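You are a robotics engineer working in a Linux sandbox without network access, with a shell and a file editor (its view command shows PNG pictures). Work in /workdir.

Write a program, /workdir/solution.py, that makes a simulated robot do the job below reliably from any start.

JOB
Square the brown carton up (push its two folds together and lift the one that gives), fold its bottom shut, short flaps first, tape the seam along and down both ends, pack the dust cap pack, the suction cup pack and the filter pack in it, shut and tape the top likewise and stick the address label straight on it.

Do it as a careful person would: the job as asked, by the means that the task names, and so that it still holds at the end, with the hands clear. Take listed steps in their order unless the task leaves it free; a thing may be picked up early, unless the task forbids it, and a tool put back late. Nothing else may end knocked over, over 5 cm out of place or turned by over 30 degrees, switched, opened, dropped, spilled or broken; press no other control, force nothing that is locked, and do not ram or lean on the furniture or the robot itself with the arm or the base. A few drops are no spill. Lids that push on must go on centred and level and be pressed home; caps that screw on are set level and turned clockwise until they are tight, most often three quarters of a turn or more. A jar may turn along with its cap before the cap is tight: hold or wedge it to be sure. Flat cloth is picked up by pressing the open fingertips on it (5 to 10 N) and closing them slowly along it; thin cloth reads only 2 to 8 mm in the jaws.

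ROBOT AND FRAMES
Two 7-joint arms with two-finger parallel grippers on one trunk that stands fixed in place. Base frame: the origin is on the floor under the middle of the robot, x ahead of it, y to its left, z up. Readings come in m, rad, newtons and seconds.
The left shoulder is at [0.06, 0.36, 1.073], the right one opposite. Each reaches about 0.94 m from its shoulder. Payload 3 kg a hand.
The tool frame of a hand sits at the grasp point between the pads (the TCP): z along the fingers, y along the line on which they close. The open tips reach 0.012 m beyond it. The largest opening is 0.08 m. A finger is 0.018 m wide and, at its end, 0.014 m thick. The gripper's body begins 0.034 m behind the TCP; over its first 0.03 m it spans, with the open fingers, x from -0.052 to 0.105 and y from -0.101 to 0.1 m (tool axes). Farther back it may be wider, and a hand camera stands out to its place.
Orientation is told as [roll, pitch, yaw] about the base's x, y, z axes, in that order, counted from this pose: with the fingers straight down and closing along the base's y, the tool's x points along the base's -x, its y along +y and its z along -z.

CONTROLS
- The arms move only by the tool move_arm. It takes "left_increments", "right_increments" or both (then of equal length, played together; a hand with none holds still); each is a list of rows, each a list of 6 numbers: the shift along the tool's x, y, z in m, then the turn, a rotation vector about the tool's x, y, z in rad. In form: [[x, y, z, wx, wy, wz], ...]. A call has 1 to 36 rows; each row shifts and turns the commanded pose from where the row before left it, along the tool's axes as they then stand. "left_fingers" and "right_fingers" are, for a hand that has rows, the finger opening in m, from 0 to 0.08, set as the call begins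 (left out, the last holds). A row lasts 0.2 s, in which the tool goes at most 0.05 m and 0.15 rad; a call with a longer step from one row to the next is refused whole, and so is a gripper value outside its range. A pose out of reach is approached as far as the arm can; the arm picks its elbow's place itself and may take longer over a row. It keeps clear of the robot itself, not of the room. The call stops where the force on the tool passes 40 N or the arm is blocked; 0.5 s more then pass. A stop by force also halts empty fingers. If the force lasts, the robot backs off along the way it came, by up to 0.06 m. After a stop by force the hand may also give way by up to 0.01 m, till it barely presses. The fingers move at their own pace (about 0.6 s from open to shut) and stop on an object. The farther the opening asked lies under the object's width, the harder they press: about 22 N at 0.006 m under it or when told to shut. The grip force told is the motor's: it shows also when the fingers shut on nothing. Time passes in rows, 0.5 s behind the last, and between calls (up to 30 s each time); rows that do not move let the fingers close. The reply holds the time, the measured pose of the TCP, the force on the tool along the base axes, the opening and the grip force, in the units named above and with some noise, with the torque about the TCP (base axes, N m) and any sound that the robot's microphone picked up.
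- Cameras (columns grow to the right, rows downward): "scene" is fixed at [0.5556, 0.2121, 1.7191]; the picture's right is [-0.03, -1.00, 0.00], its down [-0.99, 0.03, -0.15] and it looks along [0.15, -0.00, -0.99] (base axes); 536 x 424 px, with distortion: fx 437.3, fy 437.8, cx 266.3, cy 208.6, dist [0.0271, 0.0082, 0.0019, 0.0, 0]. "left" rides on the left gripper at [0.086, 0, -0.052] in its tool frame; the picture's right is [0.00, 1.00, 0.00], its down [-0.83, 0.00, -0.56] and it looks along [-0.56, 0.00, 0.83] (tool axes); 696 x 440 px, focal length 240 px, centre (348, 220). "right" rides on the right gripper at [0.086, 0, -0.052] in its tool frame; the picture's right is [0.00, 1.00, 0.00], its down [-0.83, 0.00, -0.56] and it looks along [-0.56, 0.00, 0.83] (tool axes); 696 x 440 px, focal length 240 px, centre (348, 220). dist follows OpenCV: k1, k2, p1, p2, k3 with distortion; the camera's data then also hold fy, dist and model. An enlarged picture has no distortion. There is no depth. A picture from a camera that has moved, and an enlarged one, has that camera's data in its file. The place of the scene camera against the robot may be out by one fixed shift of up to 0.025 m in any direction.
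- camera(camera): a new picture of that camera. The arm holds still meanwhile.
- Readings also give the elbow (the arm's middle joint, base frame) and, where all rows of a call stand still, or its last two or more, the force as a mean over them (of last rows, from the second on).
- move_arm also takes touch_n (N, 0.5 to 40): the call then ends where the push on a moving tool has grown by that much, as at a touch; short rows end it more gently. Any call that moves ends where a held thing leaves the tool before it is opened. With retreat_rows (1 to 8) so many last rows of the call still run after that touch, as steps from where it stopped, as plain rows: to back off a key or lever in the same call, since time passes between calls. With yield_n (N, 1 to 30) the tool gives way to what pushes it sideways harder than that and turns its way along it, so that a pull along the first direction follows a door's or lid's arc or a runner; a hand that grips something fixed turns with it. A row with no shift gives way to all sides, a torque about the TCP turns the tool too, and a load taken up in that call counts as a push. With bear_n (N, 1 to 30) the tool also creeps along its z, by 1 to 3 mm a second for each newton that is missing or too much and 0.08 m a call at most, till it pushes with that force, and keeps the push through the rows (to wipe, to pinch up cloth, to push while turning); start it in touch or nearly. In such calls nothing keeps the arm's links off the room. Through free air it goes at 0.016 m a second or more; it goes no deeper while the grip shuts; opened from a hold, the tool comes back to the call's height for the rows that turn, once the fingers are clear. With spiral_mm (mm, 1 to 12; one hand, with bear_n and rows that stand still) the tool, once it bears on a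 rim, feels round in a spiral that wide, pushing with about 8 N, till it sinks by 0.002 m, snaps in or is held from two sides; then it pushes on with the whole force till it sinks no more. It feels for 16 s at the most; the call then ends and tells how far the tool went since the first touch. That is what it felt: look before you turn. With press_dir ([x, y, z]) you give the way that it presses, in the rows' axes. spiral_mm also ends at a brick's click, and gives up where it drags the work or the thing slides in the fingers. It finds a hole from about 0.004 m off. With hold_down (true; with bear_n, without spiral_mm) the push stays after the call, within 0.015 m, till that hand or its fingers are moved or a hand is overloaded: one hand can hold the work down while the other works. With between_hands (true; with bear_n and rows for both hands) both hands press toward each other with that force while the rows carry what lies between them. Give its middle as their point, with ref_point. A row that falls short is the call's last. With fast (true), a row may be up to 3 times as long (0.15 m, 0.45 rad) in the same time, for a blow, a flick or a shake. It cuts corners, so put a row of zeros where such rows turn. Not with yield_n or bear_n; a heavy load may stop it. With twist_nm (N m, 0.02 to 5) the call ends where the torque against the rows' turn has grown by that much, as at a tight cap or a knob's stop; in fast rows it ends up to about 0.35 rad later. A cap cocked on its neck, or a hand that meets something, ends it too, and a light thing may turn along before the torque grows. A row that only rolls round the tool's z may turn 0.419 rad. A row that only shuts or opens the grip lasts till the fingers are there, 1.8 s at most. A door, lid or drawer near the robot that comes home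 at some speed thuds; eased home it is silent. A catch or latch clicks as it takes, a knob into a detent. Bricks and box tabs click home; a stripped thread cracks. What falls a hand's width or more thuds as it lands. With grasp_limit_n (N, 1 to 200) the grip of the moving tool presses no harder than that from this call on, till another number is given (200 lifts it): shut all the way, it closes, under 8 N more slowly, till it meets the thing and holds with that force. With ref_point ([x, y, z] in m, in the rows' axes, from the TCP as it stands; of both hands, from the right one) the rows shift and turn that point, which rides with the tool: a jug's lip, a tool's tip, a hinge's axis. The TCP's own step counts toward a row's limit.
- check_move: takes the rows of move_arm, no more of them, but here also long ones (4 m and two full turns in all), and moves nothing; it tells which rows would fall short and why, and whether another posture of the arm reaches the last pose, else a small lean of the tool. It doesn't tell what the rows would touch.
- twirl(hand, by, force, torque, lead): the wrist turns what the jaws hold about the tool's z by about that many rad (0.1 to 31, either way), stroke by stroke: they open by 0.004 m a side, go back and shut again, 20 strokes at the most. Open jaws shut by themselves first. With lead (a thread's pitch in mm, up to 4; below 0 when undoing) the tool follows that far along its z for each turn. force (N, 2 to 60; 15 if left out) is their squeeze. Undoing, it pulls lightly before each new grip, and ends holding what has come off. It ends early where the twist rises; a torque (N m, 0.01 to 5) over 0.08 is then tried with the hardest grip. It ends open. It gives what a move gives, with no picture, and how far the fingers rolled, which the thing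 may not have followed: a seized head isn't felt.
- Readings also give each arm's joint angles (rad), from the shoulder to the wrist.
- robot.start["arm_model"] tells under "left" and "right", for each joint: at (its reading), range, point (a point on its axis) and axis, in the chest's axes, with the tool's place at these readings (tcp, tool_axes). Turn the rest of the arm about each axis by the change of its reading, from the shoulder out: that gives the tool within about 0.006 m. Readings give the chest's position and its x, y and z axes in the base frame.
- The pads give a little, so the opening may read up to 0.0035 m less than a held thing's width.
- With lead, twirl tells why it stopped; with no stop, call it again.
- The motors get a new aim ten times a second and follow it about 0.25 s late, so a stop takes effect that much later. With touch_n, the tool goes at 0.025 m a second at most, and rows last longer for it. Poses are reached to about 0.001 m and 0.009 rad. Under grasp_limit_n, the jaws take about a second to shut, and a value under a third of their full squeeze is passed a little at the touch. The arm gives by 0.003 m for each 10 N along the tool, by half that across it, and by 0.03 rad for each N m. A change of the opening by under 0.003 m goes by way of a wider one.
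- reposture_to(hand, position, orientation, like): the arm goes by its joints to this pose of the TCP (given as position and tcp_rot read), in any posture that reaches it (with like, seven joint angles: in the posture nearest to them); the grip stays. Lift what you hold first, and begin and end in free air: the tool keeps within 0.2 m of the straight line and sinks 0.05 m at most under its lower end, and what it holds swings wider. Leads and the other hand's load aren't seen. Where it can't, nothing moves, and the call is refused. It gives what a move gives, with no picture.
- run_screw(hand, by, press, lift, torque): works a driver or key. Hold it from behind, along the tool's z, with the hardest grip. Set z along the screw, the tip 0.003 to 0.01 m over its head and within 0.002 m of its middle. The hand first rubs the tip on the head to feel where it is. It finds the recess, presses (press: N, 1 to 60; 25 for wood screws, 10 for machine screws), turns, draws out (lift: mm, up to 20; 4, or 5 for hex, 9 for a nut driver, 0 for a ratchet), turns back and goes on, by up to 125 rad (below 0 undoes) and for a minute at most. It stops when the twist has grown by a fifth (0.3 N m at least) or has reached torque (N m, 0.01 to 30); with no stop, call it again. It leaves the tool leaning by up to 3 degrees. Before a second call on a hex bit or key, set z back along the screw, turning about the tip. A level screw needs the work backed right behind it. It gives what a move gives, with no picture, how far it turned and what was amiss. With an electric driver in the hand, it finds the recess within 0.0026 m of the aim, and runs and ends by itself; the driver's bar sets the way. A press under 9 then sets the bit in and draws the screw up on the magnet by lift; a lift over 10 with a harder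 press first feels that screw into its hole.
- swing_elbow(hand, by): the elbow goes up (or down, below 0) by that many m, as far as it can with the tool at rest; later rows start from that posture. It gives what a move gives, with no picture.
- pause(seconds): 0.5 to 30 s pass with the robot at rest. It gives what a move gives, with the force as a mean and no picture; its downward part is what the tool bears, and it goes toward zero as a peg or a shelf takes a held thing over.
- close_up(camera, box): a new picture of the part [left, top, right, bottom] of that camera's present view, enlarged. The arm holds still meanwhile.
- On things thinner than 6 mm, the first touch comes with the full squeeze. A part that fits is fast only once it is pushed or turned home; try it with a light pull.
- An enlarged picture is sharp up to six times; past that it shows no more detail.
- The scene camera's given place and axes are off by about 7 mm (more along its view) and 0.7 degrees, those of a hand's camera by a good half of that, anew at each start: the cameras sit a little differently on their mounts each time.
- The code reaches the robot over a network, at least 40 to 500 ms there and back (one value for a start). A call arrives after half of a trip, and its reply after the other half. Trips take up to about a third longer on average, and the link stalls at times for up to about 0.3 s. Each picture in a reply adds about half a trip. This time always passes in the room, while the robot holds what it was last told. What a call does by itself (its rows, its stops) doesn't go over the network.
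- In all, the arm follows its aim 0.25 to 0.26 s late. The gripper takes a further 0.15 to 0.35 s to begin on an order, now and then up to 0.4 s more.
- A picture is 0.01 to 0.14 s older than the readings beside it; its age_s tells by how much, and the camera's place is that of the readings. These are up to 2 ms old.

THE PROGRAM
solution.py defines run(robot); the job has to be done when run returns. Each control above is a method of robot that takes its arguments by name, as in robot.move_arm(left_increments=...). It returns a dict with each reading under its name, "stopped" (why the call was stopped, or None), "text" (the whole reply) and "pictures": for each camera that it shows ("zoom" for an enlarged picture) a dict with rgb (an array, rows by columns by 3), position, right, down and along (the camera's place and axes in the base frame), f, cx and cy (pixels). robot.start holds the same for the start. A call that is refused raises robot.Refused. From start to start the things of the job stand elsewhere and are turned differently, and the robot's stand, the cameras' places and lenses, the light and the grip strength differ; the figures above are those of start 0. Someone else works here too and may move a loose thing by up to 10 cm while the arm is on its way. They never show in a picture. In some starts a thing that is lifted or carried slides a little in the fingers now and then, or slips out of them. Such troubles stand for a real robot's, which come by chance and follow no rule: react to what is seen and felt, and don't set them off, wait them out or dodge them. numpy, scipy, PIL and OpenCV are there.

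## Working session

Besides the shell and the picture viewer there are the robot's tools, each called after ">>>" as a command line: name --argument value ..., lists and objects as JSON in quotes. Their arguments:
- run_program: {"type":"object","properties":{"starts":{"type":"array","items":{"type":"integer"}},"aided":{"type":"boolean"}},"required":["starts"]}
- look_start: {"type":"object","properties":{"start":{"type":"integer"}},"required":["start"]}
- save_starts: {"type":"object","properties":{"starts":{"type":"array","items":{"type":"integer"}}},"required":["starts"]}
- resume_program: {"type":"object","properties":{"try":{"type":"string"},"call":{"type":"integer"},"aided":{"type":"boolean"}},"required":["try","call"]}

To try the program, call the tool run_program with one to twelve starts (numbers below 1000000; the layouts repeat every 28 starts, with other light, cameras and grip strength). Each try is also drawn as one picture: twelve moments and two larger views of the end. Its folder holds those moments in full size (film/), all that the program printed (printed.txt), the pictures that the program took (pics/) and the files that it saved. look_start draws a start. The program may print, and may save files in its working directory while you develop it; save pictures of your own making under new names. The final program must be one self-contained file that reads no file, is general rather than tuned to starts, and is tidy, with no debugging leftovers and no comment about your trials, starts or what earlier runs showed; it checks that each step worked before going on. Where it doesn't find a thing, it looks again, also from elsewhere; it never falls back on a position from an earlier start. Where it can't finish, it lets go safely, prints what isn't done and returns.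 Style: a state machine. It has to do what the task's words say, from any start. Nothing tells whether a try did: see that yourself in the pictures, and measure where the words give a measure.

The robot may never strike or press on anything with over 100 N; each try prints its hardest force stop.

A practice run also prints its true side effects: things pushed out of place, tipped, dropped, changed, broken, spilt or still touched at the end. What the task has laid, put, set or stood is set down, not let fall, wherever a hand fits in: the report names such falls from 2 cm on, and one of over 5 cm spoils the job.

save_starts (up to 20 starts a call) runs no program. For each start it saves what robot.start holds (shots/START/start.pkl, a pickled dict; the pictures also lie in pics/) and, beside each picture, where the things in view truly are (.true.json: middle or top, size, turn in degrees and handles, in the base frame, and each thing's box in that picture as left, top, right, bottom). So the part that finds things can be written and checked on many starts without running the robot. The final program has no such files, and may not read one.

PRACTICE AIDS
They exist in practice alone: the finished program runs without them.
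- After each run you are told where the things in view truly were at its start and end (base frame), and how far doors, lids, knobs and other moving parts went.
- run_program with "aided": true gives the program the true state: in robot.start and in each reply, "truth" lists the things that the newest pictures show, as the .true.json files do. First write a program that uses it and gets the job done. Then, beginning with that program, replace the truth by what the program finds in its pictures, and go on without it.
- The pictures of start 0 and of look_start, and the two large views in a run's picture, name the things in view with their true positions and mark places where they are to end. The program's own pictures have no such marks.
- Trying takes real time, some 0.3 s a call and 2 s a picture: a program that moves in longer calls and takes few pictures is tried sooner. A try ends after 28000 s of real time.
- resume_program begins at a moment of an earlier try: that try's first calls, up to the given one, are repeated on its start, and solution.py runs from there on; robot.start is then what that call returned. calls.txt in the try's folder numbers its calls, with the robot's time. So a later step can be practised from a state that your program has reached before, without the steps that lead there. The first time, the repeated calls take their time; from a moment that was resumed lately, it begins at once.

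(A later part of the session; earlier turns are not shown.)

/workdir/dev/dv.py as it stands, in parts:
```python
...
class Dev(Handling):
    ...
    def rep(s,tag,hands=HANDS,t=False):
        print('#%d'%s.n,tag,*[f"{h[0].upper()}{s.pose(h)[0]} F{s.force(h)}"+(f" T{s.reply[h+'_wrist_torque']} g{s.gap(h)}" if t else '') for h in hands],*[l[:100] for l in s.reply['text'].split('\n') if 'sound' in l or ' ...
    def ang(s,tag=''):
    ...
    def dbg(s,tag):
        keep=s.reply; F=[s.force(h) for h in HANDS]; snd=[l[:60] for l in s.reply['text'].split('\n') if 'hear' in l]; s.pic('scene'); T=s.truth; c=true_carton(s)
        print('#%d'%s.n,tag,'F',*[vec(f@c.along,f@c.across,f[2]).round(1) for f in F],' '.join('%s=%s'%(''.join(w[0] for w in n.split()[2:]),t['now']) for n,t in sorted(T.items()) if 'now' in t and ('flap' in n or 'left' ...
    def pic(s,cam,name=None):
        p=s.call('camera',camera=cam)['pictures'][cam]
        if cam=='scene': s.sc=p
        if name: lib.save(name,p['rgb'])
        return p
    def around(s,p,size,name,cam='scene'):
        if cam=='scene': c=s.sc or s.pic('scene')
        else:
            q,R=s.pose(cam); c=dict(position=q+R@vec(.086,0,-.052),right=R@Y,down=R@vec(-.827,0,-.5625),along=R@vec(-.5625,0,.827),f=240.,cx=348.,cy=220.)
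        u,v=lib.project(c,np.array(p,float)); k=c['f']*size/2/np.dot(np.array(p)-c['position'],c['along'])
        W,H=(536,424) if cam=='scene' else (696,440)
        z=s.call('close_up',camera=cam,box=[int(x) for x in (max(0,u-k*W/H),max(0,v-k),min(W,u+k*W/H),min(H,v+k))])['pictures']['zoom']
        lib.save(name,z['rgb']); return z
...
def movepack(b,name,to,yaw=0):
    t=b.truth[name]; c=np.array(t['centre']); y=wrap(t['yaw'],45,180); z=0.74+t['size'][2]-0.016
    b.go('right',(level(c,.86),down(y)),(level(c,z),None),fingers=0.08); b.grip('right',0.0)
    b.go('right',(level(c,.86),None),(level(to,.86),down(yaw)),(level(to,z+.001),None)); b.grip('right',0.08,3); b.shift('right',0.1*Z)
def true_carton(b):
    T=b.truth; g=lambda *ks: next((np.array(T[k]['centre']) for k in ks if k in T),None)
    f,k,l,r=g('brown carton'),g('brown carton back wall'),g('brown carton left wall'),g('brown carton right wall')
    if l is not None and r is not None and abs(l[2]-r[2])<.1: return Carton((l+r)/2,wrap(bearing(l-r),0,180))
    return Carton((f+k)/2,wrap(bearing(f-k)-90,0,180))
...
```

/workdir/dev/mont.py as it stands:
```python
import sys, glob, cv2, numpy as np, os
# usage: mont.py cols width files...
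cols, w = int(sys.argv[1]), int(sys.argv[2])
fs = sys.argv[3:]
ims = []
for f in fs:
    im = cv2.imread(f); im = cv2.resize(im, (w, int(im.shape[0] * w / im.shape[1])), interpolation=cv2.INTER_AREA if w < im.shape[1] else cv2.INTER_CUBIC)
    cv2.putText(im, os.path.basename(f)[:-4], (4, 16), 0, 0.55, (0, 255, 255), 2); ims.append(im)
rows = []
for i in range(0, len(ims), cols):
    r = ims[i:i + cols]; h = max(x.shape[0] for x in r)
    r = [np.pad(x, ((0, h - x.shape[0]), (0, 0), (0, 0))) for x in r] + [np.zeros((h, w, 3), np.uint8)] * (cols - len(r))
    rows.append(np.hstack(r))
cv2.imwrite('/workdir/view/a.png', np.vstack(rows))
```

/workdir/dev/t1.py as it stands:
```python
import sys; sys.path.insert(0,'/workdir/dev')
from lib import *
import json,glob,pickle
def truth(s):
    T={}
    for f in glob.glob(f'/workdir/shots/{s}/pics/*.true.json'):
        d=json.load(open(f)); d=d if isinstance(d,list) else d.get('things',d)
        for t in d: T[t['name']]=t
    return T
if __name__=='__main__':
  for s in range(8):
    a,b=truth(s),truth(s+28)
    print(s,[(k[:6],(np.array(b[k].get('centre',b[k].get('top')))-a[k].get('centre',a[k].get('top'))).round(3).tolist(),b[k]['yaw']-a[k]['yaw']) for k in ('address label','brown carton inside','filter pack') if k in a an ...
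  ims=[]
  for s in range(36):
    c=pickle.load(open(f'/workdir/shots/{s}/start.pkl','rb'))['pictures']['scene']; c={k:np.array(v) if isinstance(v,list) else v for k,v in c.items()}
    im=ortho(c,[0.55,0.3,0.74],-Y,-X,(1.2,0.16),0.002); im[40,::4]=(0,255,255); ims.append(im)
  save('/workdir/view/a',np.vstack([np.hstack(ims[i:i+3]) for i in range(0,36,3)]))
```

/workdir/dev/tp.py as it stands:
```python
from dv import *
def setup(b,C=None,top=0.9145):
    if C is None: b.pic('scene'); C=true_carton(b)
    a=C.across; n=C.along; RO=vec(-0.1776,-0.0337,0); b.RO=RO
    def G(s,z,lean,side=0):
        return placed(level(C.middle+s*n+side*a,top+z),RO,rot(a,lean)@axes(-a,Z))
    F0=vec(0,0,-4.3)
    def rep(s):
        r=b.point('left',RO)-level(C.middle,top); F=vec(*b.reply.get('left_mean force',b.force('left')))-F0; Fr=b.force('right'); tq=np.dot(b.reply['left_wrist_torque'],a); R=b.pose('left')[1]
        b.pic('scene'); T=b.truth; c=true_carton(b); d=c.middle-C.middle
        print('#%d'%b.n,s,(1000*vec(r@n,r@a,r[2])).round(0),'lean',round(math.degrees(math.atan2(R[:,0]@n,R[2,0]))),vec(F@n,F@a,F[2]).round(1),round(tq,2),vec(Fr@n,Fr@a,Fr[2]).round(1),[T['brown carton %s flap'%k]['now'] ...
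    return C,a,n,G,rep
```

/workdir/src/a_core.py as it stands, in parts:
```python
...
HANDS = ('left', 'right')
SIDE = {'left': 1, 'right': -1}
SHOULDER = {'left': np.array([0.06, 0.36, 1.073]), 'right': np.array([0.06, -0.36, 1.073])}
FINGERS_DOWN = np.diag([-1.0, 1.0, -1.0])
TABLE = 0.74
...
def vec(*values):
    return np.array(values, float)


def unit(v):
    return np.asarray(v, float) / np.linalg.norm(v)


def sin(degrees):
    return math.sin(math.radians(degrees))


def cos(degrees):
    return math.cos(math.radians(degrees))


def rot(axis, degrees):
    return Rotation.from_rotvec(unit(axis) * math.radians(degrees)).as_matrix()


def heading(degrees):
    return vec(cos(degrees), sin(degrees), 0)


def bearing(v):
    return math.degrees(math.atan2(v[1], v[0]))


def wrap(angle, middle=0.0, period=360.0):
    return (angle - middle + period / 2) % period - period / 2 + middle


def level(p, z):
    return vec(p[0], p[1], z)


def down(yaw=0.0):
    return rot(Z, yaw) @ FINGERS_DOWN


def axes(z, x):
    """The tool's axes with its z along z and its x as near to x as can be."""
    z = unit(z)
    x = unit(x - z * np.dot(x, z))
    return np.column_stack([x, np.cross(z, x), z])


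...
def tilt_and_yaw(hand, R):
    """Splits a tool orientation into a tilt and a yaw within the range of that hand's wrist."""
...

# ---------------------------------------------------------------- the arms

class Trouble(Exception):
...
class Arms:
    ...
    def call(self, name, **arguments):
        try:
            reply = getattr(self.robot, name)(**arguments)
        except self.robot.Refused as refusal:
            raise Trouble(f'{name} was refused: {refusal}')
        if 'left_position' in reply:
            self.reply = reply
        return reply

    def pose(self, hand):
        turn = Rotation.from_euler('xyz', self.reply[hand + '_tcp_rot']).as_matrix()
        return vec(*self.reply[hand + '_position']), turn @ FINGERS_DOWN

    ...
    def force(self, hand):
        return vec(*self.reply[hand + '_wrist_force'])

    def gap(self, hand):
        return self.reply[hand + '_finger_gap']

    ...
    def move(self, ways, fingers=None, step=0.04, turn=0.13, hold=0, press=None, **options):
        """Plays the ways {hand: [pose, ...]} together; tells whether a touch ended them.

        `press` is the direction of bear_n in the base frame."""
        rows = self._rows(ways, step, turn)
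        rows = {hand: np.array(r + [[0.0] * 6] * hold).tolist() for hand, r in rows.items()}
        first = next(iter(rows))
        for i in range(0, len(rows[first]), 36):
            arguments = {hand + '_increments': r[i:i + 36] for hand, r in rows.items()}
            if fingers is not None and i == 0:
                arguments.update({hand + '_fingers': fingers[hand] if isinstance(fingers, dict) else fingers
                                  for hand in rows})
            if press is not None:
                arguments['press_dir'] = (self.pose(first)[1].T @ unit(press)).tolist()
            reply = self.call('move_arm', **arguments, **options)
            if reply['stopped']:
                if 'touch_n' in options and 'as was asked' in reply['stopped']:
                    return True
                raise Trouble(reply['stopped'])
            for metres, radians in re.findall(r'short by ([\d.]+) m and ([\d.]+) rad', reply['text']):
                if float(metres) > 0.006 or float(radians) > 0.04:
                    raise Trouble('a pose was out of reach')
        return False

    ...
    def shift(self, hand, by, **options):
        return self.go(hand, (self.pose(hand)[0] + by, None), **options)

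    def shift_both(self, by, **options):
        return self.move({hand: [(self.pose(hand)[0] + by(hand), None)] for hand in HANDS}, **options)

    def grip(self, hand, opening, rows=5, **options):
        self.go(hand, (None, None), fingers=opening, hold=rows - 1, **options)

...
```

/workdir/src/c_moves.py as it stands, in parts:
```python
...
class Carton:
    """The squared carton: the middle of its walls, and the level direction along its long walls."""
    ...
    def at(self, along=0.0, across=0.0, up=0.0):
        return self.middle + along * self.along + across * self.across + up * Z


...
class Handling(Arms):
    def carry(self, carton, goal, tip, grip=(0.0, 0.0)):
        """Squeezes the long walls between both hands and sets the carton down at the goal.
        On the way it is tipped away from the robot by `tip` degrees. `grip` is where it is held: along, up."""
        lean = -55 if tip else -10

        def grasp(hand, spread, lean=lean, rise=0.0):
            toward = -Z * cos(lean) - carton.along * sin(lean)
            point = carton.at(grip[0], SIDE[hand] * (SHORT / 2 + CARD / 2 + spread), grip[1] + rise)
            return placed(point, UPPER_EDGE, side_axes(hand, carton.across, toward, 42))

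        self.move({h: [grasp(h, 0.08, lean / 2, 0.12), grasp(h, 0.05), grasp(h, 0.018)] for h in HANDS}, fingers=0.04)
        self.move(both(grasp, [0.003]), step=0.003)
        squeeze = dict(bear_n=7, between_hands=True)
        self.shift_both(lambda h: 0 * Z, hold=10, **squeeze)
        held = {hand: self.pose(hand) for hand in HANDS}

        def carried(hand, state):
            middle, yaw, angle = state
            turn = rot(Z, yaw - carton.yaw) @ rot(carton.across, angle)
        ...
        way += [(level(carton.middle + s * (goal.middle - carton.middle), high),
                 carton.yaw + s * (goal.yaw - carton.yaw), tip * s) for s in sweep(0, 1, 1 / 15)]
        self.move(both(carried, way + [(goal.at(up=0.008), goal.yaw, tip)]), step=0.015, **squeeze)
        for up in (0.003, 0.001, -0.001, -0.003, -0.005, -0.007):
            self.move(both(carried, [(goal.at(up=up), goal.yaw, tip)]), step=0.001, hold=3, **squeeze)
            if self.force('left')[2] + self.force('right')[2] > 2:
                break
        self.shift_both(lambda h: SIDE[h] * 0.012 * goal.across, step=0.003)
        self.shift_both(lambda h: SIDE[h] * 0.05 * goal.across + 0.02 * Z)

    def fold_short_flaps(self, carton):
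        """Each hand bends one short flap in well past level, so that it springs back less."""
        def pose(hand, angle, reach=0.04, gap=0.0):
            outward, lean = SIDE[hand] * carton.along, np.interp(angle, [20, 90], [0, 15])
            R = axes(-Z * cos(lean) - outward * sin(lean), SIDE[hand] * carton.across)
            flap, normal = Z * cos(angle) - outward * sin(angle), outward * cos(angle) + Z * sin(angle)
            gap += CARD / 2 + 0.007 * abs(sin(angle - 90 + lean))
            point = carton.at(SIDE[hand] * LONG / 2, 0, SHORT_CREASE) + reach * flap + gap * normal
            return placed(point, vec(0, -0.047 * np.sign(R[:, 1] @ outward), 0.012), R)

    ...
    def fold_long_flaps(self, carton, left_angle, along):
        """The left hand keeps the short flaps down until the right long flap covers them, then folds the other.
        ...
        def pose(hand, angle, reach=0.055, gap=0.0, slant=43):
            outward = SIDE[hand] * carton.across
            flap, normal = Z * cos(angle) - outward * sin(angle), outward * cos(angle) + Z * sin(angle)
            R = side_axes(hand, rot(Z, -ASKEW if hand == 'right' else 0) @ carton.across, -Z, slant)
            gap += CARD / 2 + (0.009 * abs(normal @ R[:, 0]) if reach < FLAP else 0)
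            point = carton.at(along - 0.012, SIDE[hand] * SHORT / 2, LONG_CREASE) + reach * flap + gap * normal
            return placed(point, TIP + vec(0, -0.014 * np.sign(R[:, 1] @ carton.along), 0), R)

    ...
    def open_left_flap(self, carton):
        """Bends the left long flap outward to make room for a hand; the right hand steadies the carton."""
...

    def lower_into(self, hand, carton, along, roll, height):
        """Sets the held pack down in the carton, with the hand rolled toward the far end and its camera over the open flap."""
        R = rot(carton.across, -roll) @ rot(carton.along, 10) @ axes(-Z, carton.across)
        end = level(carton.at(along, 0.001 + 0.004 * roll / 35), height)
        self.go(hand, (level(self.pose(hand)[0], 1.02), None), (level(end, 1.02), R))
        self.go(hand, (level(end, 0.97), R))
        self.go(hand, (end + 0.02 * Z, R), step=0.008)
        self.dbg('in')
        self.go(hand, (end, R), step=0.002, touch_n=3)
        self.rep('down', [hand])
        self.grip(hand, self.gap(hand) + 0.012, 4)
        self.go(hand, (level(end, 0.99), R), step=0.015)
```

View /workdir/view/a.png

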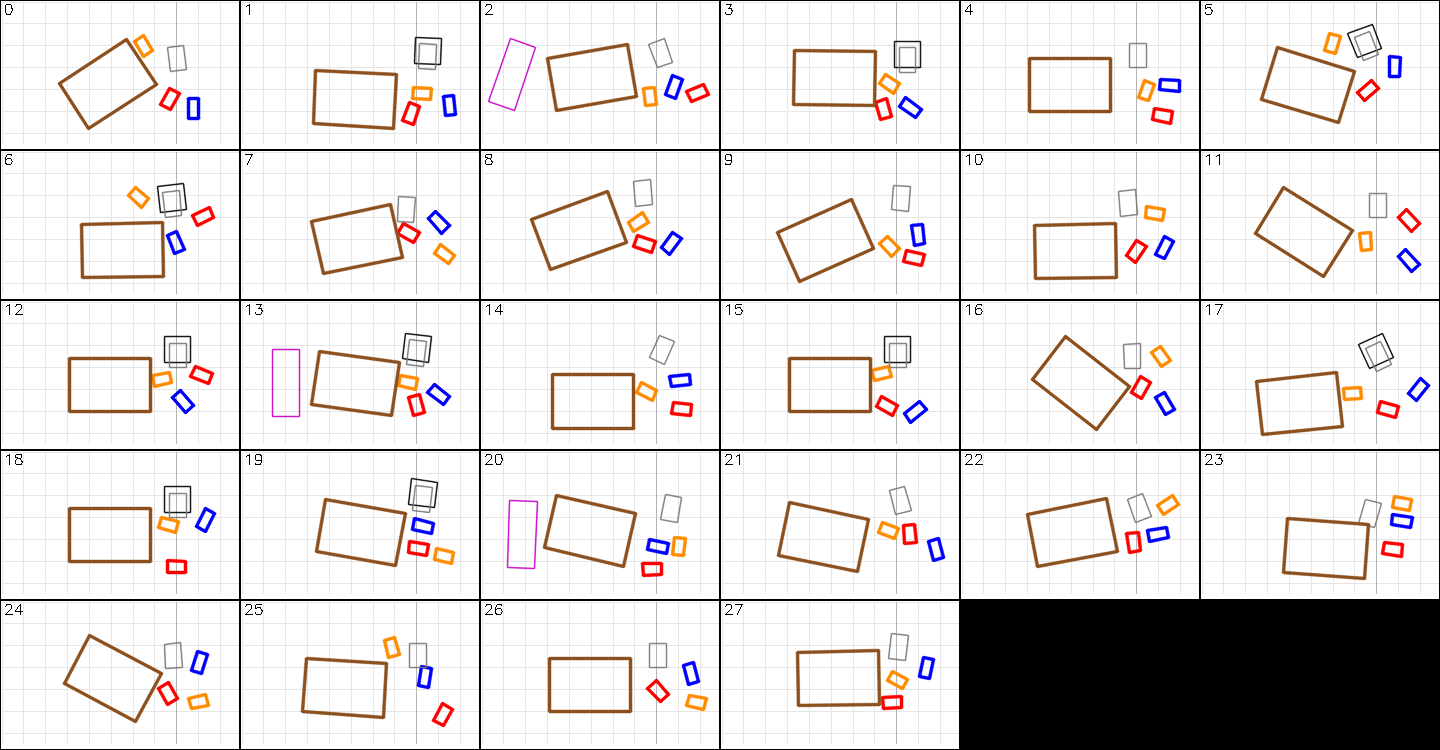

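>>> resume_program --try "053_start10" --call 233 --aided true

```text
start 10: the program ran to its end; ended at 538 s after 11 calls; force stops 0; side effects: filter pack is still touched; spares carton left top is still touched; picture: runs/054_start10/film.png
truly, at the start (base frame, m): dust cap pack middle [0.645, 0.002, 0.76], turned -34.0 degrees; brown carton inside top [0.602, 0.356, 0.818], turned -89.0 degrees; suction cup pack middle [0.82, -0.082, 0.758], turned 80.0 degrees; filter pack middle [0.662, -0.128, 0.756], turned 153.0 degrees; address label middle [0.866, 0.04, 0.815], turned -85.0 degrees; brown carton left bottom flap middle [0.561, 0.391, 0.748], turned to 0.0 degrees (shut 90.0, open 0.0); brown carton left wall middle [0.644, 0.392, 0.748], turned to 2.0 degrees (shut 90.0, open 0.0); brown carton front bottom flap middle [0.558, 0.356, 0.742], turned to 0.0 degrees (shut 90.0, open 0.0); brown carton left top flap middle [0.726, 0.393, 0.748], turned to 0.0 degrees (shut 90.0, open 0.0); brown carton front top flap middle [0.73, 0.358, 0.742], turned to 0.0 degrees (shut 90.0, open 0.0); brown carton back bottom flap middle [0.56, 0.206, 0.751], turned to 0.0 degrees (shut 90.0, open 0.0); brown carton back wall middle [0.646, 0.207, 0.751], turned to 178.0 degrees (shut 90.0, open 0.0); brown carton right bottom flap middle [0.564, 0.171, 0.744], turned to -0.0 degrees (shut 90.0, open 0.0); brown carton right wall middle [0.647, 0.172, 0.744], turned to 2.0 degrees (shut 90.0, open 0.0); brown carton back top flap middle [0.732, 0.208, 0.751], turned to 0.0 degrees (shut 90.0, open 0.0); brown carton right top flap middle [0.729, 0.173, 0.744], turned to -0.0 degrees (shut 90.0, open 0.0)
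truly, at the end (base frame, m): brown carton middle [0.583, 0.232, 0.79], turned 32.0 degrees; dust cap pack middle [0.58, -0.169, 0.76], turned 90.0 degrees; brown carton inside top [0.624, 0.167, 0.748], turned 32.0 degrees; suction cup pack middle [0.82, -0.082, 0.758], turned 80.0 degrees; filter pack middle [0.672, 0.192, 0.808], turned 129.0 degrees; address label middle [0.866, 0.04, 0.815], turned -85.0 degrees; brown carton right wall middle [0.719, 0.226, 0.79], turned to 90.2 degrees (shut 90.0, open 0.0); brown carton right bottom flap middle [0.686, 0.206, 0.745], turned to 89.7 degrees (shut 90.0, open 0.0); brown carton right top flap middle [0.719, 0.227, 0.872], turned to -0.7 degrees (shut 90.0, open 0.0); brown carton front bottom flap middle [0.604, 0.2, 0.742], turned to 90.0 degrees (shut 90.0, open 0.0); brown carton back wall middle [0.664, 0.102, 0.79], turned to 89.8 degrees (shut 90.0, open 0.0); brown carton back bottom flap middle [0.644, 0.134, 0.742], turned to 90.0 degrees (shut 90.0, open 0.0); brown carton back top flap middle [0.664, 0.102, 0.876], turned to 0.4 degrees (shut 90.0, open 0.0); brown carton front top flap middle [0.568, 0.256, 0.864], turned to -47.8 degrees (shut 90.0, open 0.0); brown carton left bottom flap middle [0.562, 0.128, 0.745], turned to 89.7 degrees (shut 90.0, open 0.0); brown carton left wall middle [0.529, 0.108, 0.79], turned to 90.2 degrees (shut 90.0, open 0.0)
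truly, parts that move: brown carton left bottom flap turns from 90 (shut) to 0 (open) degrees: 0 at the start, 0 to 89.7 on the way, 89.7 at the end; brown carton left wall turns from 90 (shut) to 0 (open) degrees: 2 at the start, 2 to 90.2 on the way, 90.2 at the end; brown carton front bottom flap turns from 90 (shut) to 0 (open) degrees: 0 at the start, 0 to 90 on the way, 90 at the end; brown carton left top flap turns from 90 (shut) to 0 (open) degrees: 0 at the start, 0 to 4.8 on the way, 4.8 at the end; brown carton front top flap turns from 90 (shut) to 0 (open) degrees: 0 at the start, -84.2 to 0.7 on the way, -47.8 at the end; brown carton back bottom flap turns from 90 (shut) to 0 (open) degrees: 0 at the start, 0 to 90 on the way, 90 at the end; brown carton back wall turns from 90 (shut) to 0 (open) degrees: 178 at the start, 89.8 to 178 on the way, 89.8 at the end; brown carton right bottom flap turns from 90 (shut) to 0 (open) degrees: -0 at the start, -0 to 89.7 on the way, 89.7 at the end
#9 in F [ 0.9 -1.  -0.2] [-0.2  0.5 -1.3] bbf=90.0 btf=0.4 fbf=90.0 ftf=-47.9 lbf=89.7 ltf=1.1 lw=90.2 rbf=89.7 rtf=0.9 [0.624 0.167 0.79 ] 33.0
TROUBLE stopped in row 10 (right hand): the arm was blocked (hand on something outside); the commanded pose is now the measured one []
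#10 at L[0.4996 0.552  1.0488] F[ 0.1  0.6 -0.9] T[0.01, -0.03, -0.02] g0.0299 R[0.6574 0.1977 0.8202] F[ 0.4 -0.4 -0.8] T[0.04, 0.04, -0.04] g0.0477
#10  bbf=90.0 btf=0.4 fbf=90.0 ftf=-47.8 lbf=89.7 ltf=4.7 lw=90.2 rbf=89.7 rtf=-0.7 b[0.583, 0.232, 0.79] b[0.664, 0.102, 0.79] l[0.529, 0.108, 0.79] r[0.719, 0.226, 0.79] 32.0 90
calls 11
```

```bash
cd /workdir; python3 - <<'E'
s=open('src/c_moves.py').read()
i=s.index("    def lower_into")
s=s[:i]+'''    def lower_into(self, carton, along, roll, height):
        """Sets the held pack down in the carton, with the hand rolled toward the far end and its camera over the open flap."""
        R = rot(carton.across, -roll) @ rot(carton.along, 10) @ axes(-Z, carton.across)
        end = level(carton.at(along, 0.001 + 0.004 * roll / 35), height)
        lead = 0.01 * roll / 35 * carton.along
        way = [(level(end + lead, 0.97), R), (level(end + lead, 0.85), R), (level(end, 0.835), R)]
        self.go('left', (level(self.pose('left')[0], 1.0), None), (level(end, 1.02), R))
        self.go('left', way[0])
        self.go('left', *way[1:], step=0.008)
        self.dbg('in')
        self.go('left', (end, R), step=0.002, touch_n=3)
        self.rep('down', ['left'])
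        self.grip('left', self.gap('left') + 0.01, 4)
        self.go('left', *way[::-1], step=0.015)
'''
open('src/c_moves.py','w').write(s)
E
cat > solution.py <<'E'
import sys; sys.path.insert(0,'/workdir/dev')
from tp import *
def pick(b,name,off=0.0):
    t=b.truth[name]; c=np.array(t['centre']); y=wrap(t['yaw'],-70,180); z=0.74+t['size'][2]-0.002; c=c-off*heading(y)
    b.go('left',(level(b.pose('left')[0],1.0),None),(level(c,1.0),down(y)),(level(c,z+0.04),None),fingers=0.08); b.go('left',(level(c,z),None),step=0.02); b.grip('left',0.0); b.shift('left',0.03*Z)
@dev
def run(b):
    b.pic('scene'); C=true_carton(b)
    b.go('left',(vec(0.5,0.5,1.02),down(0)))
    b.go('right',(vec(0.6,-0.1,1.0),down(0))); movepack(b,'suction cup pack',[0.68,-0.04],90); b.go('right',(vec(0.4,-0.45,1.0),down(0))); b.pic('scene')
    for i,(name,off,al,roll,h) in enumerate((('dust cap pack',0.015,0.043,36,0.8),('suction cup pack',0,-0.005,0,0.785),('filter pack',0,-0.004,0,0.812))):
        pick(b,name,off); b.lower_into(C,al,roll,h); b.go('left',(vec(0.5,0.4,1.02),None)); b.around(C.at(),0.3,'a%d'%i); b.dbg('out')
        t=b.truth[name]; d=np.array(t['centre'])-C.middle; print(vec(d@C.along,d@C.across,t['centre'][2]),t['yaw']-C.yaw,t['tilt'])
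E
```

```text
(no output)
```

>>> resume_program --try "053_start10" --call 233 --aided true

```text
start 10: the program ran to its end; ended at 525 s after 5 calls; force stops 0; side effects: none; picture: runs/055_start10/film.png
truly, at the start (base frame, m): dust cap pack middle [0.645, 0.002, 0.76], turned -34.0 degrees; brown carton inside top [0.602, 0.356, 0.818], turned -89.0 degrees; suction cup pack middle [0.82, -0.082, 0.758], turned 80.0 degrees; filter pack middle [0.662, -0.128, 0.756], turned 153.0 degrees; address label middle [0.866, 0.04, 0.815], turned -85.0 degrees; brown carton left bottom flap middle [0.561, 0.391, 0.748], turned to 0.0 degrees (shut 90.0, open 0.0); brown carton left wall middle [0.644, 0.392, 0.748], turned to 2.0 degrees (shut 90.0, open 0.0); brown carton front bottom flap middle [0.558, 0.356, 0.742], turned to 0.0 degrees (shut 90.0, open 0.0); brown carton left top flap middle [0.726, 0.393, 0.748], turned to 0.0 degrees (shut 90.0, open 0.0); brown carton front top flap middle [0.73, 0.358, 0.742], turned to 0.0 degrees (shut 90.0, open 0.0); brown carton back bottom flap middle [0.56, 0.206, 0.751], turned to 0.0 degrees (shut 90.0, open 0.0); brown carton back wall middle [0.646, 0.207, 0.751], turned to 178.0 degrees (shut 90.0, open 0.0); brown carton right bottom flap middle [0.564, 0.171, 0.744], turned to -0.0 degrees (shut 90.0, open 0.0); brown carton right wall middle [0.647, 0.172, 0.744], turned to 2.0 degrees (shut 90.0, open 0.0); brown carton back top flap middle [0.732, 0.208, 0.751], turned to 0.0 degrees (shut 90.0, open 0.0); brown carton right top flap middle [0.729, 0.173, 0.744], turned to -0.0 degrees (shut 90.0, open 0.0)
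truly, at the end (base frame, m): brown carton middle [0.583, 0.232, 0.79], turned 33.0 degrees; dust cap pack middle [0.58, -0.169, 0.76], turned 90.0 degrees; brown carton inside top [0.624, 0.168, 0.748], turned 33.0 degrees; suction cup pack middle [0.82, -0.082, 0.758], turned 80.0 degrees; filter pack middle [0.662, -0.128, 0.756], turned 153.0 degrees; address label middle [0.866, 0.04, 0.815], turned -85.0 degrees; label feeder middle [0.892, 0.042, 0.777], turned -85.0 degrees; brown carton back wall middle [0.666, 0.103, 0.79], turned to 89.8 degrees (shut 90.0, open 0.0); brown carton back top flap middle [0.665, 0.103, 0.876], turned to 0.4 degrees (shut 90.0, open 0.0); brown carton back bottom flap middle [0.645, 0.135, 0.742], turned to 90.0 degrees (shut 90.0, open 0.0); brown carton front top flap middle [0.567, 0.256, 0.864], turned to -47.9 degrees (shut 90.0, open 0.0); brown carton right bottom flap middle [0.686, 0.208, 0.745], turned to 89.7 degrees (shut 90.0, open 0.0); brown carton right wall middle [0.718, 0.228, 0.79], turned to 90.2 degrees (shut 90.0, open 0.0); brown carton left bottom flap middle [0.562, 0.127, 0.745], turned to 89.7 degrees (shut 90.0, open 0.0); brown carton right top flap middle [0.717, 0.228, 0.872], turned to 0.9 degrees (shut 90.0, open 0.0); brown carton left wall middle [0.53, 0.106, 0.79], turned to 90.2 degrees (shut 90.0, open 0.0)
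truly, parts that move: brown carton left bottom flap turns from 90 (shut) to 0 (open) degrees: 0 at the start, 0 to 89.7 on the way, 89.7 at the end; brown carton left wall turns from 90 (shut) to 0 (open) degrees: 2 at the start, 2 to 90.2 on the way, 90.2 at the end; brown carton front bottom flap turns from 90 (shut) to 0 (open) degrees: 0 at the start, 0 to 90 on the way, 90 at the end; brown carton left top flap turns from 90 (shut) to 0 (open) degrees: 0 at the start, 0 to 1.1 on the way, 1.1 at the end; brown carton front top flap turns from 90 (shut) to 0 (open) degrees: 0 at the start, -47.9 to 0 on the way, -47.9 at the end; brown carton back bottom flap turns from 90 (shut) to 0 (open) degrees: 0 at the start, 0 to 90 on the way, 90 at the end; brown carton back wall turns from 90 (shut) to 0 (open) degrees: 178 at the start, 89.8 to 178 on the way, 89.8 at the end; brown carton right bottom flap turns from 90 (shut) to 0 (open) degrees: -0 at the start, -0 to 89.7 on the way, 89.7 at the end
#4 right hand (row 14: the arm is stretched; short by 0.036 m and 0.0 rad)
TROUBLE a pose was out of reach ['right hand out of reach, approached as far as the arm can: row 14 (row 14: the arm is stretched; short by 0.036 m and 0.0 rad)']
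#4 at L[0.5006 0.4979 1.02  ] F[ 0.   0.7 -0.3] T[0.02, 0.01, -0.02] g0.0299 R[ 0.8153 -0.0874  0.7964] F[-0.8 -0.2 -0.8] T[0.01, -0.02, 0.0] g0.0803
#4  bbf=90.0 btf=0.4 fbf=90.0 ftf=-47.9 lbf=89.7 ltf=1.1 lw=90.2 rbf=89.7 rtf=0.9 b[0.583, 0.232, 0.79] b[0.666, 0.103, 0.79] l[0.53, 0.106, 0.79] r[0.718, 0.228, 0.79] 33.0 90
calls 5
```

```bash
cd /workdir; python3 - <<'E'
s=open('src/a_core.py').read()
s=s.replace('''# ---------------------------------------------------------------- the arms
''','''class Block:
    """A box that stands on the table; its size is length (along its yaw), width and height."""

    def __init__(self, middle, yaw, size):
        self.middle, self.yaw, self.size = level(middle, TABLE + size[2] / 2), yaw, np.array(size, float)
        self.along = heading(yaw)
        self.across = np.cross(Z, self.along)

    def at(self, along=0.0, across=0.0, up=0.0):
        return self.middle + along * self.along + across * self.across + up * Z

    def outline(self):
        steps = (-0.5, -0.25, 0, 0.25, 0.5)
        return np.array([self.at(a * self.size[0], b * self.size[1]) for a in steps for b in steps if 0.5 in (abs(a), abs(b))])

    def distance(self, points):
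        """From the nearest of the points to the box; below zero inside."""
        local = (points - self.middle) @ rot(Z, self.yaw)
        beyond = np.c_[abs(local[:, :2]), local[:, 2]] - self.size / 2
        return float((np.linalg.norm(np.maximum(beyond, 0), axis=1) + np.minimum(beyond.max(axis=1), 0)).min())


# ---------------------------------------------------------------- the arms

BODY = np.array([(side * x, y, z) for side in (-1, 1) for x, z in ((0.021, -0.034), (0.031, -0.075), (0.03, -0.108))
                 for y in np.linspace(-0.102, 0.102, 13)]
                + [(x, y, z) for y in (-0.018, 0, 0.018)
                   for x, z in ((-0.054, -0.045), (-0.054, -0.085), (0.076, -0.062), (0.095, -0.049), (0.11, -0.069))]
                + [(0.046 * cos(a), 0.046 * sin(a), z) for a in range(0, 360, 30) for z in (-0.11, -0.16)])


def hand_points(pose, opening):
    """Points on the outside of a hand at this pose."""
    fingers = [(x, side * (opening / 2 + y), z) for x in (-0.009, 0.009) for side in (-1, 1)
               for y, z in ((0, 0.012), (0.0145, 0.012), (0.016, -0.01), (0.026, -0.022))]
    return pose[0] + np.vstack([BODY, fingers]) @ pose[1].T


def reach_left(hand, pose):
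    """How much farther the arm could stretch at this pose; below zero also where the wrist cannot turn so far."""
    p, R = pose
    wrist = p - 0.2104 * R[:, 2] - SHOULDER[hand]
    depth = wrist @ R[:, 2]
    stretch = math.hypot(np.linalg.norm(wrist - depth * R[:, 2]) - 0.088, depth)
    yaw = math.degrees(tilt_and_yaw(hand, R)[3]) - bearing(wrist)
    return 0.715 - stretch if abs(yaw + 45 * SIDE[hand]) < 145 else -1.0

''')
open('src/a_core.py','w').write(s)
E
cat > dev/dry.py <<'E'
from dv import *
class DryRobot:
    class Refused(Exception): pass
    def __init__(s):
        s.P={'left':[vec(.45,.45,1.05),down(0)],'right':[vec(.5,-.2,1.05),down(0)]}; s.g={'left':.08,'right':.08}; s.log=[]; s.tag=''; s.start=s.reply()
    def reply(s):
        r=dict(stopped=None,text='',time_s=0)
        for h,(p,R) in s.P.items():
            r.update({h+'_position':list(p),h+'_tcp_rot':list(Rotation.from_matrix(R@FINGERS_DOWN).as_euler('xyz')),h+'_wrist_force':[0,0,2.],h+'_finger_gap':s.g[h],h+'_wrist_torque':[0,0,0]})
        return r
    def move_arm(s,**k):
        for h in HANDS:
            s.g[h]=k.get(h+'_fingers',s.g[h])
            for row in k.get(h+'_increments',[]):
                p,R=s.P[h]; s.P[h]=[p+R@row[:3],R@Rotation.from_rotvec(row[3:]).as_matrix()]; s.log.append((s.tag,h,*s.P[h],s.g[h]))
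        return s.reply()
    def pause(s,**k): return s.reply()
class Dry(Handling):
    def dbg(s,t): pass
    def rep(s,*a,**k): pass
def report(r,tags=None):
    out={}
    for tag,h,p,R,g in r.log:
        o=out.setdefault((tag,h),[9,9]); o[0]=min(o[0],reach_left(h,(p,R))); o[1]=min(o[1],hand_points((p,R),g)[:,2].min())
    for k,v in out.items(): print(k,'reach %.3f lowest %.3f'%tuple(v))
def lowmap(r,name='/workdir/view/a.png',blocks=()):
    S=1000; im=np.full((600,1100,3),255,np.uint8); px=lambda p:(int((0.8-p[1])*S),int((1.05-p[0])*S))
    for lim,col in ((0.83,(200,230,200)),(0.79,(120,120,255))):
        for tag,h,p,R,g in r.log:
            P=hand_points((p,R),g)
            for q in P[P[:,2]<lim]: cv2.circle(im,px(q),5,col,-1)
    for x in np.arange(0.5,1.01,0.1): cv2.line(im,px((x,0.8)),px((x,-0.3)),(180,180,180),1); cv2.putText(im,'%.1f'%x,px((x,0.8)),0,.4,(0,0,0))
    for y in np.arange(-0.2,0.71,0.1): cv2.line(im,px((0.45,y)),px((1.05,y)),(180,180,180),1); cv2.putText(im,'%.1f'%y,px((0.46,y)),0,.4,(0,0,0))
    for b in blocks: cv2.polylines(im,[np.array([px(b.at(u*b.size[0]/2,v*b.size[1]/2)) for u,v in((1,1),(1,-1),(-1,-1),(-1,1))])],True,(0,0,0),1)
    cv2.imwrite(name,im)
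E
cat > dev/k3.py <<'E'
import sys; sys.path.insert(0,'/workdir/dev')
from dry import *
from t1 import truth
r=DryRobot(); b=Dry(r); x,y=0.63,0.165
T=Carton(vec(0.645,0.175,ON_END),0); C=Carton(vec(x,y,ON_FLAPS),32); A=Carton(vec(0.645,y,ON_FLAPS),0); B=Carton(vec(0.645,y,ON_END),0); D=Carton(vec(0.645,y,ON_BOTTOM),0); E=Carton(vec(x,y,ON_BOTTOM),32)
for tag,f in (('stand',lambda:(b.carry(T,A,90),b.carry(A,C,0))),('short',lambda:b.fold_short_flaps(C)),('long',lambda:b.fold_long_flaps(C,0,0.05)),('tip1',lambda:(b.carry(C,A,0),b.carry(A,B,90))),('tip2',lambda:b.carry(B,D,90,(-0.018,0))),('yaw',lambda:b.carry(D,E,0,(0,0.02))),('open',lambda:b.open_left_flap(E)),('short2',lambda:b.fold_short_flaps(E)),('long2',lambda:b.fold_long_flaps(E,-48,0.05))):
    r.tag=tag; f()
report(r)
bl=[]
for s in range(28):
    t=truth(s)['address label']; bl.append(Block(vec(*t['centre'])+0.013*heading(t['yaw']+90),t['yaw'],(0.12,0.14,0.076)))
    d=min((bl[-1].distance(hand_points((p,R),g)),tag) for tag,h,p,R,g in r.log[::2])
    if d[0]<0.02: print(s,t['centre'],t['yaw'],d)
lowmap(r,blocks=bl)
E
python3 dev/k3.py
```

```text
('stand', 'left') reach 0.111 lowest 0.775
('stand', 'right') reach 0.045 lowest 0.775
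('short', 'left') reach 0.043 lowest 0.865
('short', 'right') reach 0.036 lowest 0.865
('long', 'right') reach 0.040 lowest 0.893
('long', 'left') reach 0.094 lowest 0.891
('tip1', 'left') reach 0.111 lowest 0.785
('tip1', 'right') reach 0.028 lowest 0.785
('tip2', 'left') reach 0.106 lowest 0.760
('tip2', 'right') reach 0.069 lowest 0.760
('yaw', 'left') reach 0.125 lowest 0.771
('yaw', 'right') reach 0.040 lowest 0.771
('open', 'left') reach 0.294 lowest 0.807
('open', 'right') reach 0.045 lowest 0.808
('short2', 'left') reach 0.060 lowest 0.792
('short2', 'right') reach 0.058 lowest 0.792
('long2', 'right') reach 0.044 lowest 0.820
('long2', 'left') reach 0.111 lowest 0.818
0 [0.841, -0.001, 0.815] -83.0 (0.0015721334139288806, 'yaw')
1 [0.85, -0.05, 0.815] -92.0 (0.004712808123550474, 'open')
2 [0.866, -0.019, 0.815] -71.0 (0.01966640011816744, 'tip2')
3 [0.833, -0.049, 0.815] -90.0 (-0.010963841058487744, 'yaw')
4 [0.855, -0.005, 0.815] -90.0 (0.010658978212927028, 'open')
7 [0.837, 0.048, 0.815] -93.0 (0.00736221243306609, 'tip2')
11 [0.855, -0.005, 0.815] -90.0 (0.010658978212927028, 'open')
12 [0.855, -0.005, 0.815] -90.0 (0.010658978212927028, 'open')
13 [0.866, 0.0, 0.815] -97.0 (0.016386414247452685, 'yaw')
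15 [0.855, -0.005, 0.815] -90.0 (0.010658978212927028, 'open')
16 [0.851, 0.021, 0.815] -89.0 (0.008237095003345022, 'yaw')
17 [0.851, -0.009, 0.815] -65.0 (0.004222749101775994, 'tip2')
18 [0.855, -0.005, 0.815] -90.0 (0.010658978212927028, 'open')
20 [0.841, -0.066, 0.815] -100.0 (-0.0013740397930659051, 'open')
22 [0.843, -0.011, 0.815] -70.0 (-0.001808875492910672, 'tip2')
23 [0.818, 0.03, 0.815] -105.0 (-0.008113372004588205, 'yaw')
24 [0.853, 0.016, 0.815] -86.0 (0.012888037420835038, 'yaw')
25 [0.855, -0.005, 0.815] -90.0 (0.010658978212927028, 'open')
26 [0.855, -0.005, 0.815] -90.0 (0.010658978212927028, 'open')
```

View /workdir/view/a.png

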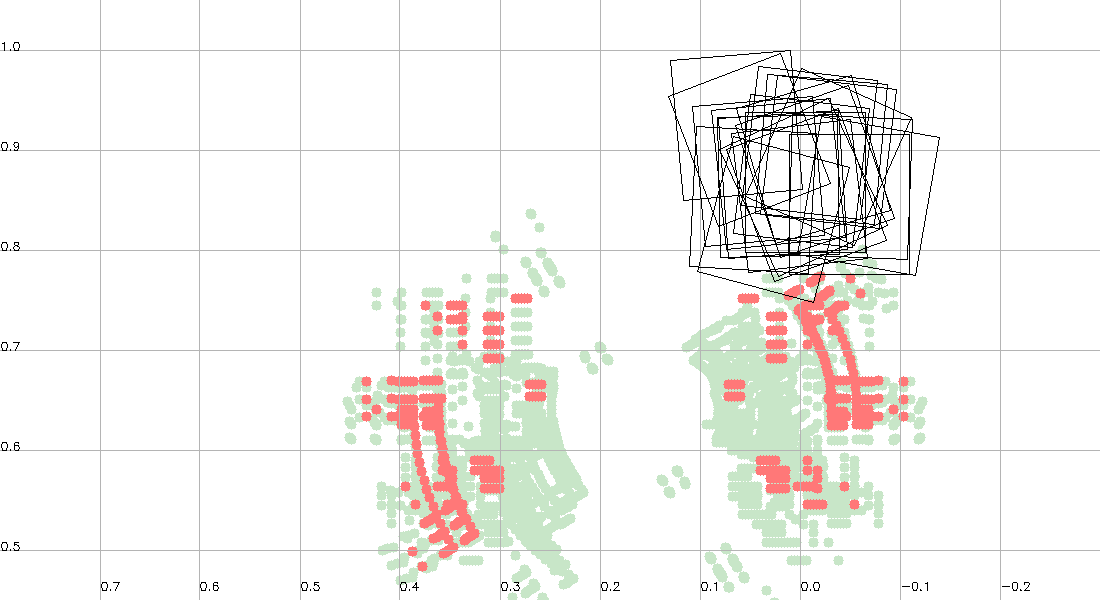

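```bash
cd /workdir; python3 - <<'E'
s=open('src/c_moves.py').read()
s=s.replace("""self.move({h: [grasp(h, 0.08, lean / 2, 0.12), grasp(h, 0.05), grasp(h, 0.018)] for h in HANDS}, fingers=0.04)""",
"""self.move({h: [grasp(h, 0.06, lean / 2, 0.14), grasp(h, 0.035, rise=0.04), grasp(h, 0.018)] for h in HANDS}, fingers=0.04)""")
s=s.replace("""self.shift_both(lambda h: SIDE[h] * 0.05 * goal.across + 0.02 * Z)""","""self.shift_both(lambda h: SIDE[h] * 0.03 * goal.across + 0.09 * Z)""")
open('src/c_moves.py','w').write(s)
open('src/d_things.py','w').write('''

# ---------------------------------------------------------------- choosing grasps

PACKS = {'dust cap pack': (0.085, 0.052, 0.04), 'suction cup pack': (0.08, 0.05, 0.036), 'filter pack': (0.09, 0.048, 0.032)}


class Grasp:
    """A grasp of a pack across its width, from above: pitched about the closing line, rolled about the pack's length."""

    def __init__(self, hand, pack, flip, pitch=0, roll=0, slide=0.0):
        self.hand, self.flip, self.pitch, self.slide = hand, flip, pitch, slide
        self.depth = 0.002 + 0.0003 * abs(roll) + 0.0001 * abs(pitch)
        self.opening = min(0.08, pack.size[1] + 0.018 + 0.0005 * abs(roll))
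        self.effort = abs(pitch) / 30 + abs(roll) / 15 + abs(slide) / 0.04
        p, R = self.on(pack)
        self.pose = p, rot(pack.along, roll) @ R

    def on(self, pack):
        """The tool's pose once the pack, at this place, lies true between the pads."""
        yaw = pack.yaw + self.flip
        p = pack.at(up=pack.size[2] / 2 - self.depth) - self.slide * heading(yaw)
        return p, rot(np.cross(Z, heading(yaw)), self.pitch) @ down(yaw)

    def cost(self, pose, obstacles):
        """Low for a plain grasp with room to spare; None if the hand cannot take this pose."""
        reach = min(reach_left(self.hand, pose), reach_left(self.hand, (pose[0] + 0.05 * Z, pose[1])))
        if reach < 0.005:
            return None
        points = hand_points(pose, self.opening)
        room = min([points[:, 2].min() - TABLE] + [block.distance(points) for block in obstacles])
        return None if room < 0.004 else self.effort + 150 * max(0, 0.013 - room) + 30 * max(0, 0.02 - reach)


def cheapest(options):
    """Of pairs (cost or None, choice), the choice that costs least."""
    options = [option for option in options if option[0] is not None]
    return min(options, key=lambda option: option[0])[1] if options else None


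def plain_grasp(pack, obstacles, slide=0.0):
    """An upright grasp by the left hand, fit for setting the pack into the carton."""
    grasps = [Grasp('left', pack, flip, slide=slide) for flip in (0, 180)]
    return cheapest((grasp.cost(grasp.pose, obstacles), grasp) for grasp in grasps)


def any_grasps(pack, obstacles):
    grasps = [Grasp(hand, pack, flip, pitch, roll, slide) for hand in HANDS for flip in (0, 180)
              for pitch in (0, -12, 12, -24, 24, -35, 35) for roll in (0, -10, 10, -20, 20) for slide in (0, -0.02, 0.02)]
    rated = [(grasp.cost(grasp.pose, obstacles), grasp) for grasp in grasps]
    return [grasp for cost, grasp in sorted((r for r in rated if r[0] is not None), key=lambda r: r[0])]
''')
E
cat > solution.py <<'E'
import sys; sys.path.insert(0,'/workdir/dev')
from tp import *
def blk(b,n):
    t=b.truth[n]; return Block(vec(*t['centre']),t['yaw'],PACKS[n])
def obst(b,name):
    t=b.truth['address label']
    return [blk(b,n) for n in PACKS if n!=name]+[Block(vec(*t['centre'])+0.013*heading(t['yaw']+90),t['yaw'],(0.12,0.14,0.076))]
def pick(b,g):
    h=g.hand; p,R=g.pose; print(h,g.flip,g.pitch,g.slide,round(g.effort,2))
    hi=p+0.13*Z-0.03*unit(level(p-SHOULDER[h],0))
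    b.go(h,(level(b.pose(h)[0],1.0),None),(level(hi,1.0),R),(hi,R),(p+0.04*Z,None),fingers=g.opening); b.go(h,(p,None),step=0.02); b.grip(h,0.0); b.go(h,(p+0.04*Z,None)); print(b.gap(h))
@dev
def run(b):
    b.pic('scene'); C=true_carton(b)
    b.go('left',(vec(0.5,0.5,1.02),down(0)))
    n='suction cup pack'; g=any_grasps(blk(b,n),obst(b,n))[0]; pick(b,g)
    p,R=g.on(Block(vec(0.68,-0.03,0),90,PACKS[n])); b.go('right',(p+0.06*Z,R),(p+0.01*Z,R)); b.go('right',(p-0.005*Z,R),step=0.002,touch_n=2); b.grip('right',0.07,3); b.shift('right',0.1*Z)
    b.go('right',(vec(0.4,-0.45,1.0),down(0))); b.pic('scene')
    for i,(name,off,al,roll,h) in enumerate((('dust cap pack',0.015,0.043,36,0.8),('suction cup pack',0,-0.005,0,0.785),('filter pack',0,-0.004,0,0.812))):
        pick(b,plain_grasp(blk(b,name),obst(b,name),off)); b.lower_into(C,al,roll,h); b.go('left',(vec(0.5,0.4,1.02),None)); b.around(C.at(),0.3,'a%d'%i); b.dbg('out')
        t=b.truth[name]; d=np.array(t['centre'])-C.middle; print(vec(d@C.along,d@C.across,t['centre'][2]),t['yaw']-C.yaw,t['tilt'])
E
```

```text
(no output)
```

>>> resume_program --try "053_start10" --call 233 --aided true

```text
start 10: the program ran to its end; ended at 633 s after 54 calls; force stops 0; side effects: none; picture: runs/056_start10/film.png
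truly, at the start (base frame, m): dust cap pack middle [0.645, 0.002, 0.76], turned -34.0 degrees; brown carton inside top [0.602, 0.356, 0.818], turned -89.0 degrees; suction cup pack middle [0.82, -0.082, 0.758], turned 80.0 degrees; filter pack middle [0.662, -0.128, 0.756], turned 153.0 degrees; address label middle [0.866, 0.04, 0.815], turned -85.0 degrees; brown carton left bottom flap middle [0.561, 0.391, 0.748], turned to 0.0 degrees (shut 90.0, open 0.0); brown carton left wall middle [0.644, 0.392, 0.748], turned to 2.0 degrees (shut 90.0, open 0.0); brown carton front bottom flap middle [0.558, 0.356, 0.742], turned to 0.0 degrees (shut 90.0, open 0.0); brown carton left top flap middle [0.726, 0.393, 0.748], turned to 0.0 degrees (shut 90.0, open 0.0); brown carton front top flap middle [0.73, 0.358, 0.742], turned to 0.0 degrees (shut 90.0, open 0.0); brown carton back bottom flap middle [0.56, 0.206, 0.751], turned to 0.0 degrees (shut 90.0, open 0.0); brown carton back wall middle [0.646, 0.207, 0.751], turned to 178.0 degrees (shut 90.0, open 0.0); brown carton right bottom flap middle [0.564, 0.171, 0.744], turned to -0.0 degrees (shut 90.0, open 0.0); brown carton right wall middle [0.647, 0.172, 0.744], turned to 2.0 degrees (shut 90.0, open 0.0); brown carton back top flap middle [0.732, 0.208, 0.751], turned to 0.0 degrees (shut 90.0, open 0.0); brown carton right top flap middle [0.729, 0.173, 0.744], turned to -0.0 degrees (shut 90.0, open 0.0)
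truly, at the end (base frame, m): brown carton middle [0.584, 0.233, 0.79], turned 33.0 degrees; dust cap pack middle [0.678, 0.208, 0.767], turned 137.0 degrees; suction cup pack middle [0.617, 0.167, 0.761], turned 123.0 degrees; filter pack middle [0.62, 0.167, 0.795], turned -57.0 degrees; address label middle [0.866, 0.04, 0.815], turned -85.0 degrees; brown carton front top flap middle [0.568, 0.257, 0.864], turned to -48.0 degrees (shut 90.0, open 0.0); brown carton right top flap middle [0.719, 0.229, 0.872], turned to 0.9 degrees (shut 90.0, open 0.0); brown carton left top flap middle [0.531, 0.107, 0.872], turned to -1.2 degrees (shut 90.0, open 0.0); brown carton front bottom flap middle [0.605, 0.201, 0.742], turned to 90.0 degrees (shut 90.0, open 0.0); brown carton right wall middle [0.719, 0.229, 0.79], turned to 90.2 degrees (shut 90.0, open 0.0); brown carton back top flap middle [0.667, 0.104, 0.876], turned to 0.4 degrees (shut 90.0, open 0.0); brown carton left wall middle [0.531, 0.108, 0.79], turned to 90.2 degrees (shut 90.0, open 0.0); brown carton right bottom flap middle [0.687, 0.209, 0.745], turned to 89.7 degrees (shut 90.0, open 0.0); brown carton left bottom flap middle [0.563, 0.128, 0.745], turned to 89.7 degrees (shut 90.0, open 0.0); brown carton back wall middle [0.667, 0.104, 0.79], turned to 89.8 degrees (shut 90.0, open 0.0); brown carton back bottom flap middle [0.646, 0.136, 0.742], turned to 90.0 degrees (shut 90.0, open 0.0)
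truly, parts that move: brown carton left bottom flap turns from 90 (shut) to 0 (open) degrees: 0 at the start, 0 to 89.7 on the way, 89.7 at the end; brown carton left wall turns from 90 (shut) to 0 (open) degrees: 2 at the start, 2 to 90.2 on the way, 90.2 at the end; brown carton front bottom flap turns from 90 (shut) to 0 (open) degrees: 0 at the start, 0 to 90 on the way, 90 at the end; brown carton left top flap turns from 90 (shut) to 0 (open) degrees: 0 at the start, -1.2 to 1.2 on the way, -1.2 at the end; brown carton front top flap turns from 90 (shut) to 0 (open) degrees: 0 at the start, -48.2 to 0 on the way, -48 at the end; brown carton back bottom flap turns from 90 (shut) to 0 (open) degrees: 0 at the start, 0 to 90 on the way, 90 at the end; brown carton back wall turns from 90 (shut) to 0 (open) degrees: 178 at the start, 89.8 to 178 on the way, 89.8 at the end; brown carton right bottom flap turns from 90 (shut) to 0 (open) degrees: -0 at the start, -0 to 89.7 on the way, 89.7 at the end
right 0 -12 0 0.4
0.0487
left 180 0 0.015 0.38
0.0506
#20 in F [ 0.5  0.  -0.1] [ 0.8 -1.   0.3] bbf=90.0 btf=0.4 fbf=90.0 ftf=-47.9 lbf=89.7 ltf=1.1 lw=90.2 rbf=89.7 rtf=0.9 [0.624 0.167 0.79 ] 33.0
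#21 down L[0.6579 0.1958 0.8069] F[-0.6 -0.9  1.2]
#26 out F [-0.5  0.1  0.4] [ 0.2 -0.7 -0.5] bbf=90.0 btf=0.4 fbf=90.0 ftf=-48.1 lbf=89.7 ltf=1.2 lw=90.2 rbf=89.7 rtf=0.9 [0.625 0.168 0.79 ] 32.8
[0.0676 0.005  0.767 ] 104.01900245454453 0
left 180 0 0 0.0
0.0485
#34 in F [-0.3  0.2 -0.7] [-0.2  0.4  0.8] bbf=90.0 btf=0.4 fbf=90.0 ftf=-48.1 lbf=89.7 ltf=-0.3 lw=90.2 rbf=89.7 rtf=0.9 [0.625 0.168 0.79 ] 32.8
#35 down L[0.6199 0.1632 0.791 ] F[-0.2 -0.2  0.4]
#40 out F [-0.3 -0.7  0.5] [ 1.1  0.2 -0.2] bbf=90.0 btf=0.4 fbf=90.0 ftf=-48.1 lbf=89.7 ltf=-1.2 lw=90.2 rbf=89.7 rtf=0.9 [0.625 0.168 0.79 ] 32.8
[-0.0059  0.0038  0.761 ] 90.01900245454453 0
left 0 0 0 0.0
0.0473
#48 in F [-0.3  0.6 -0.4] [0.1 0.4 0.1] bbf=90.0 btf=0.4 fbf=90.0 ftf=-48.1 lbf=89.7 ltf=-1.2 lw=90.2 rbf=89.7 rtf=0.9 [0.625 0.168 0.79 ] 32.8
#49 down L[0.6216 0.1645 0.816 ] F[ 0.3 -0.9  0.2]
#54 out F [-0.5  1.1 -0.3] [ 0.6 -1.2 -1.2] bbf=90.0 btf=0.4 fbf=90.0 ftf=-48.0 lbf=89.7 ltf=-1.2 lw=90.2 rbf=89.7 rtf=0.9 [0.625 0.168 0.79 ] 32.8
[-0.0034  0.0022  0.795 ] -89.98099754545547 0
calls 54
```

```bash
cd /workdir; python3 dev/mont.py 3 450 runs/056_start10/a[012].png
```

```text
(no output)
```

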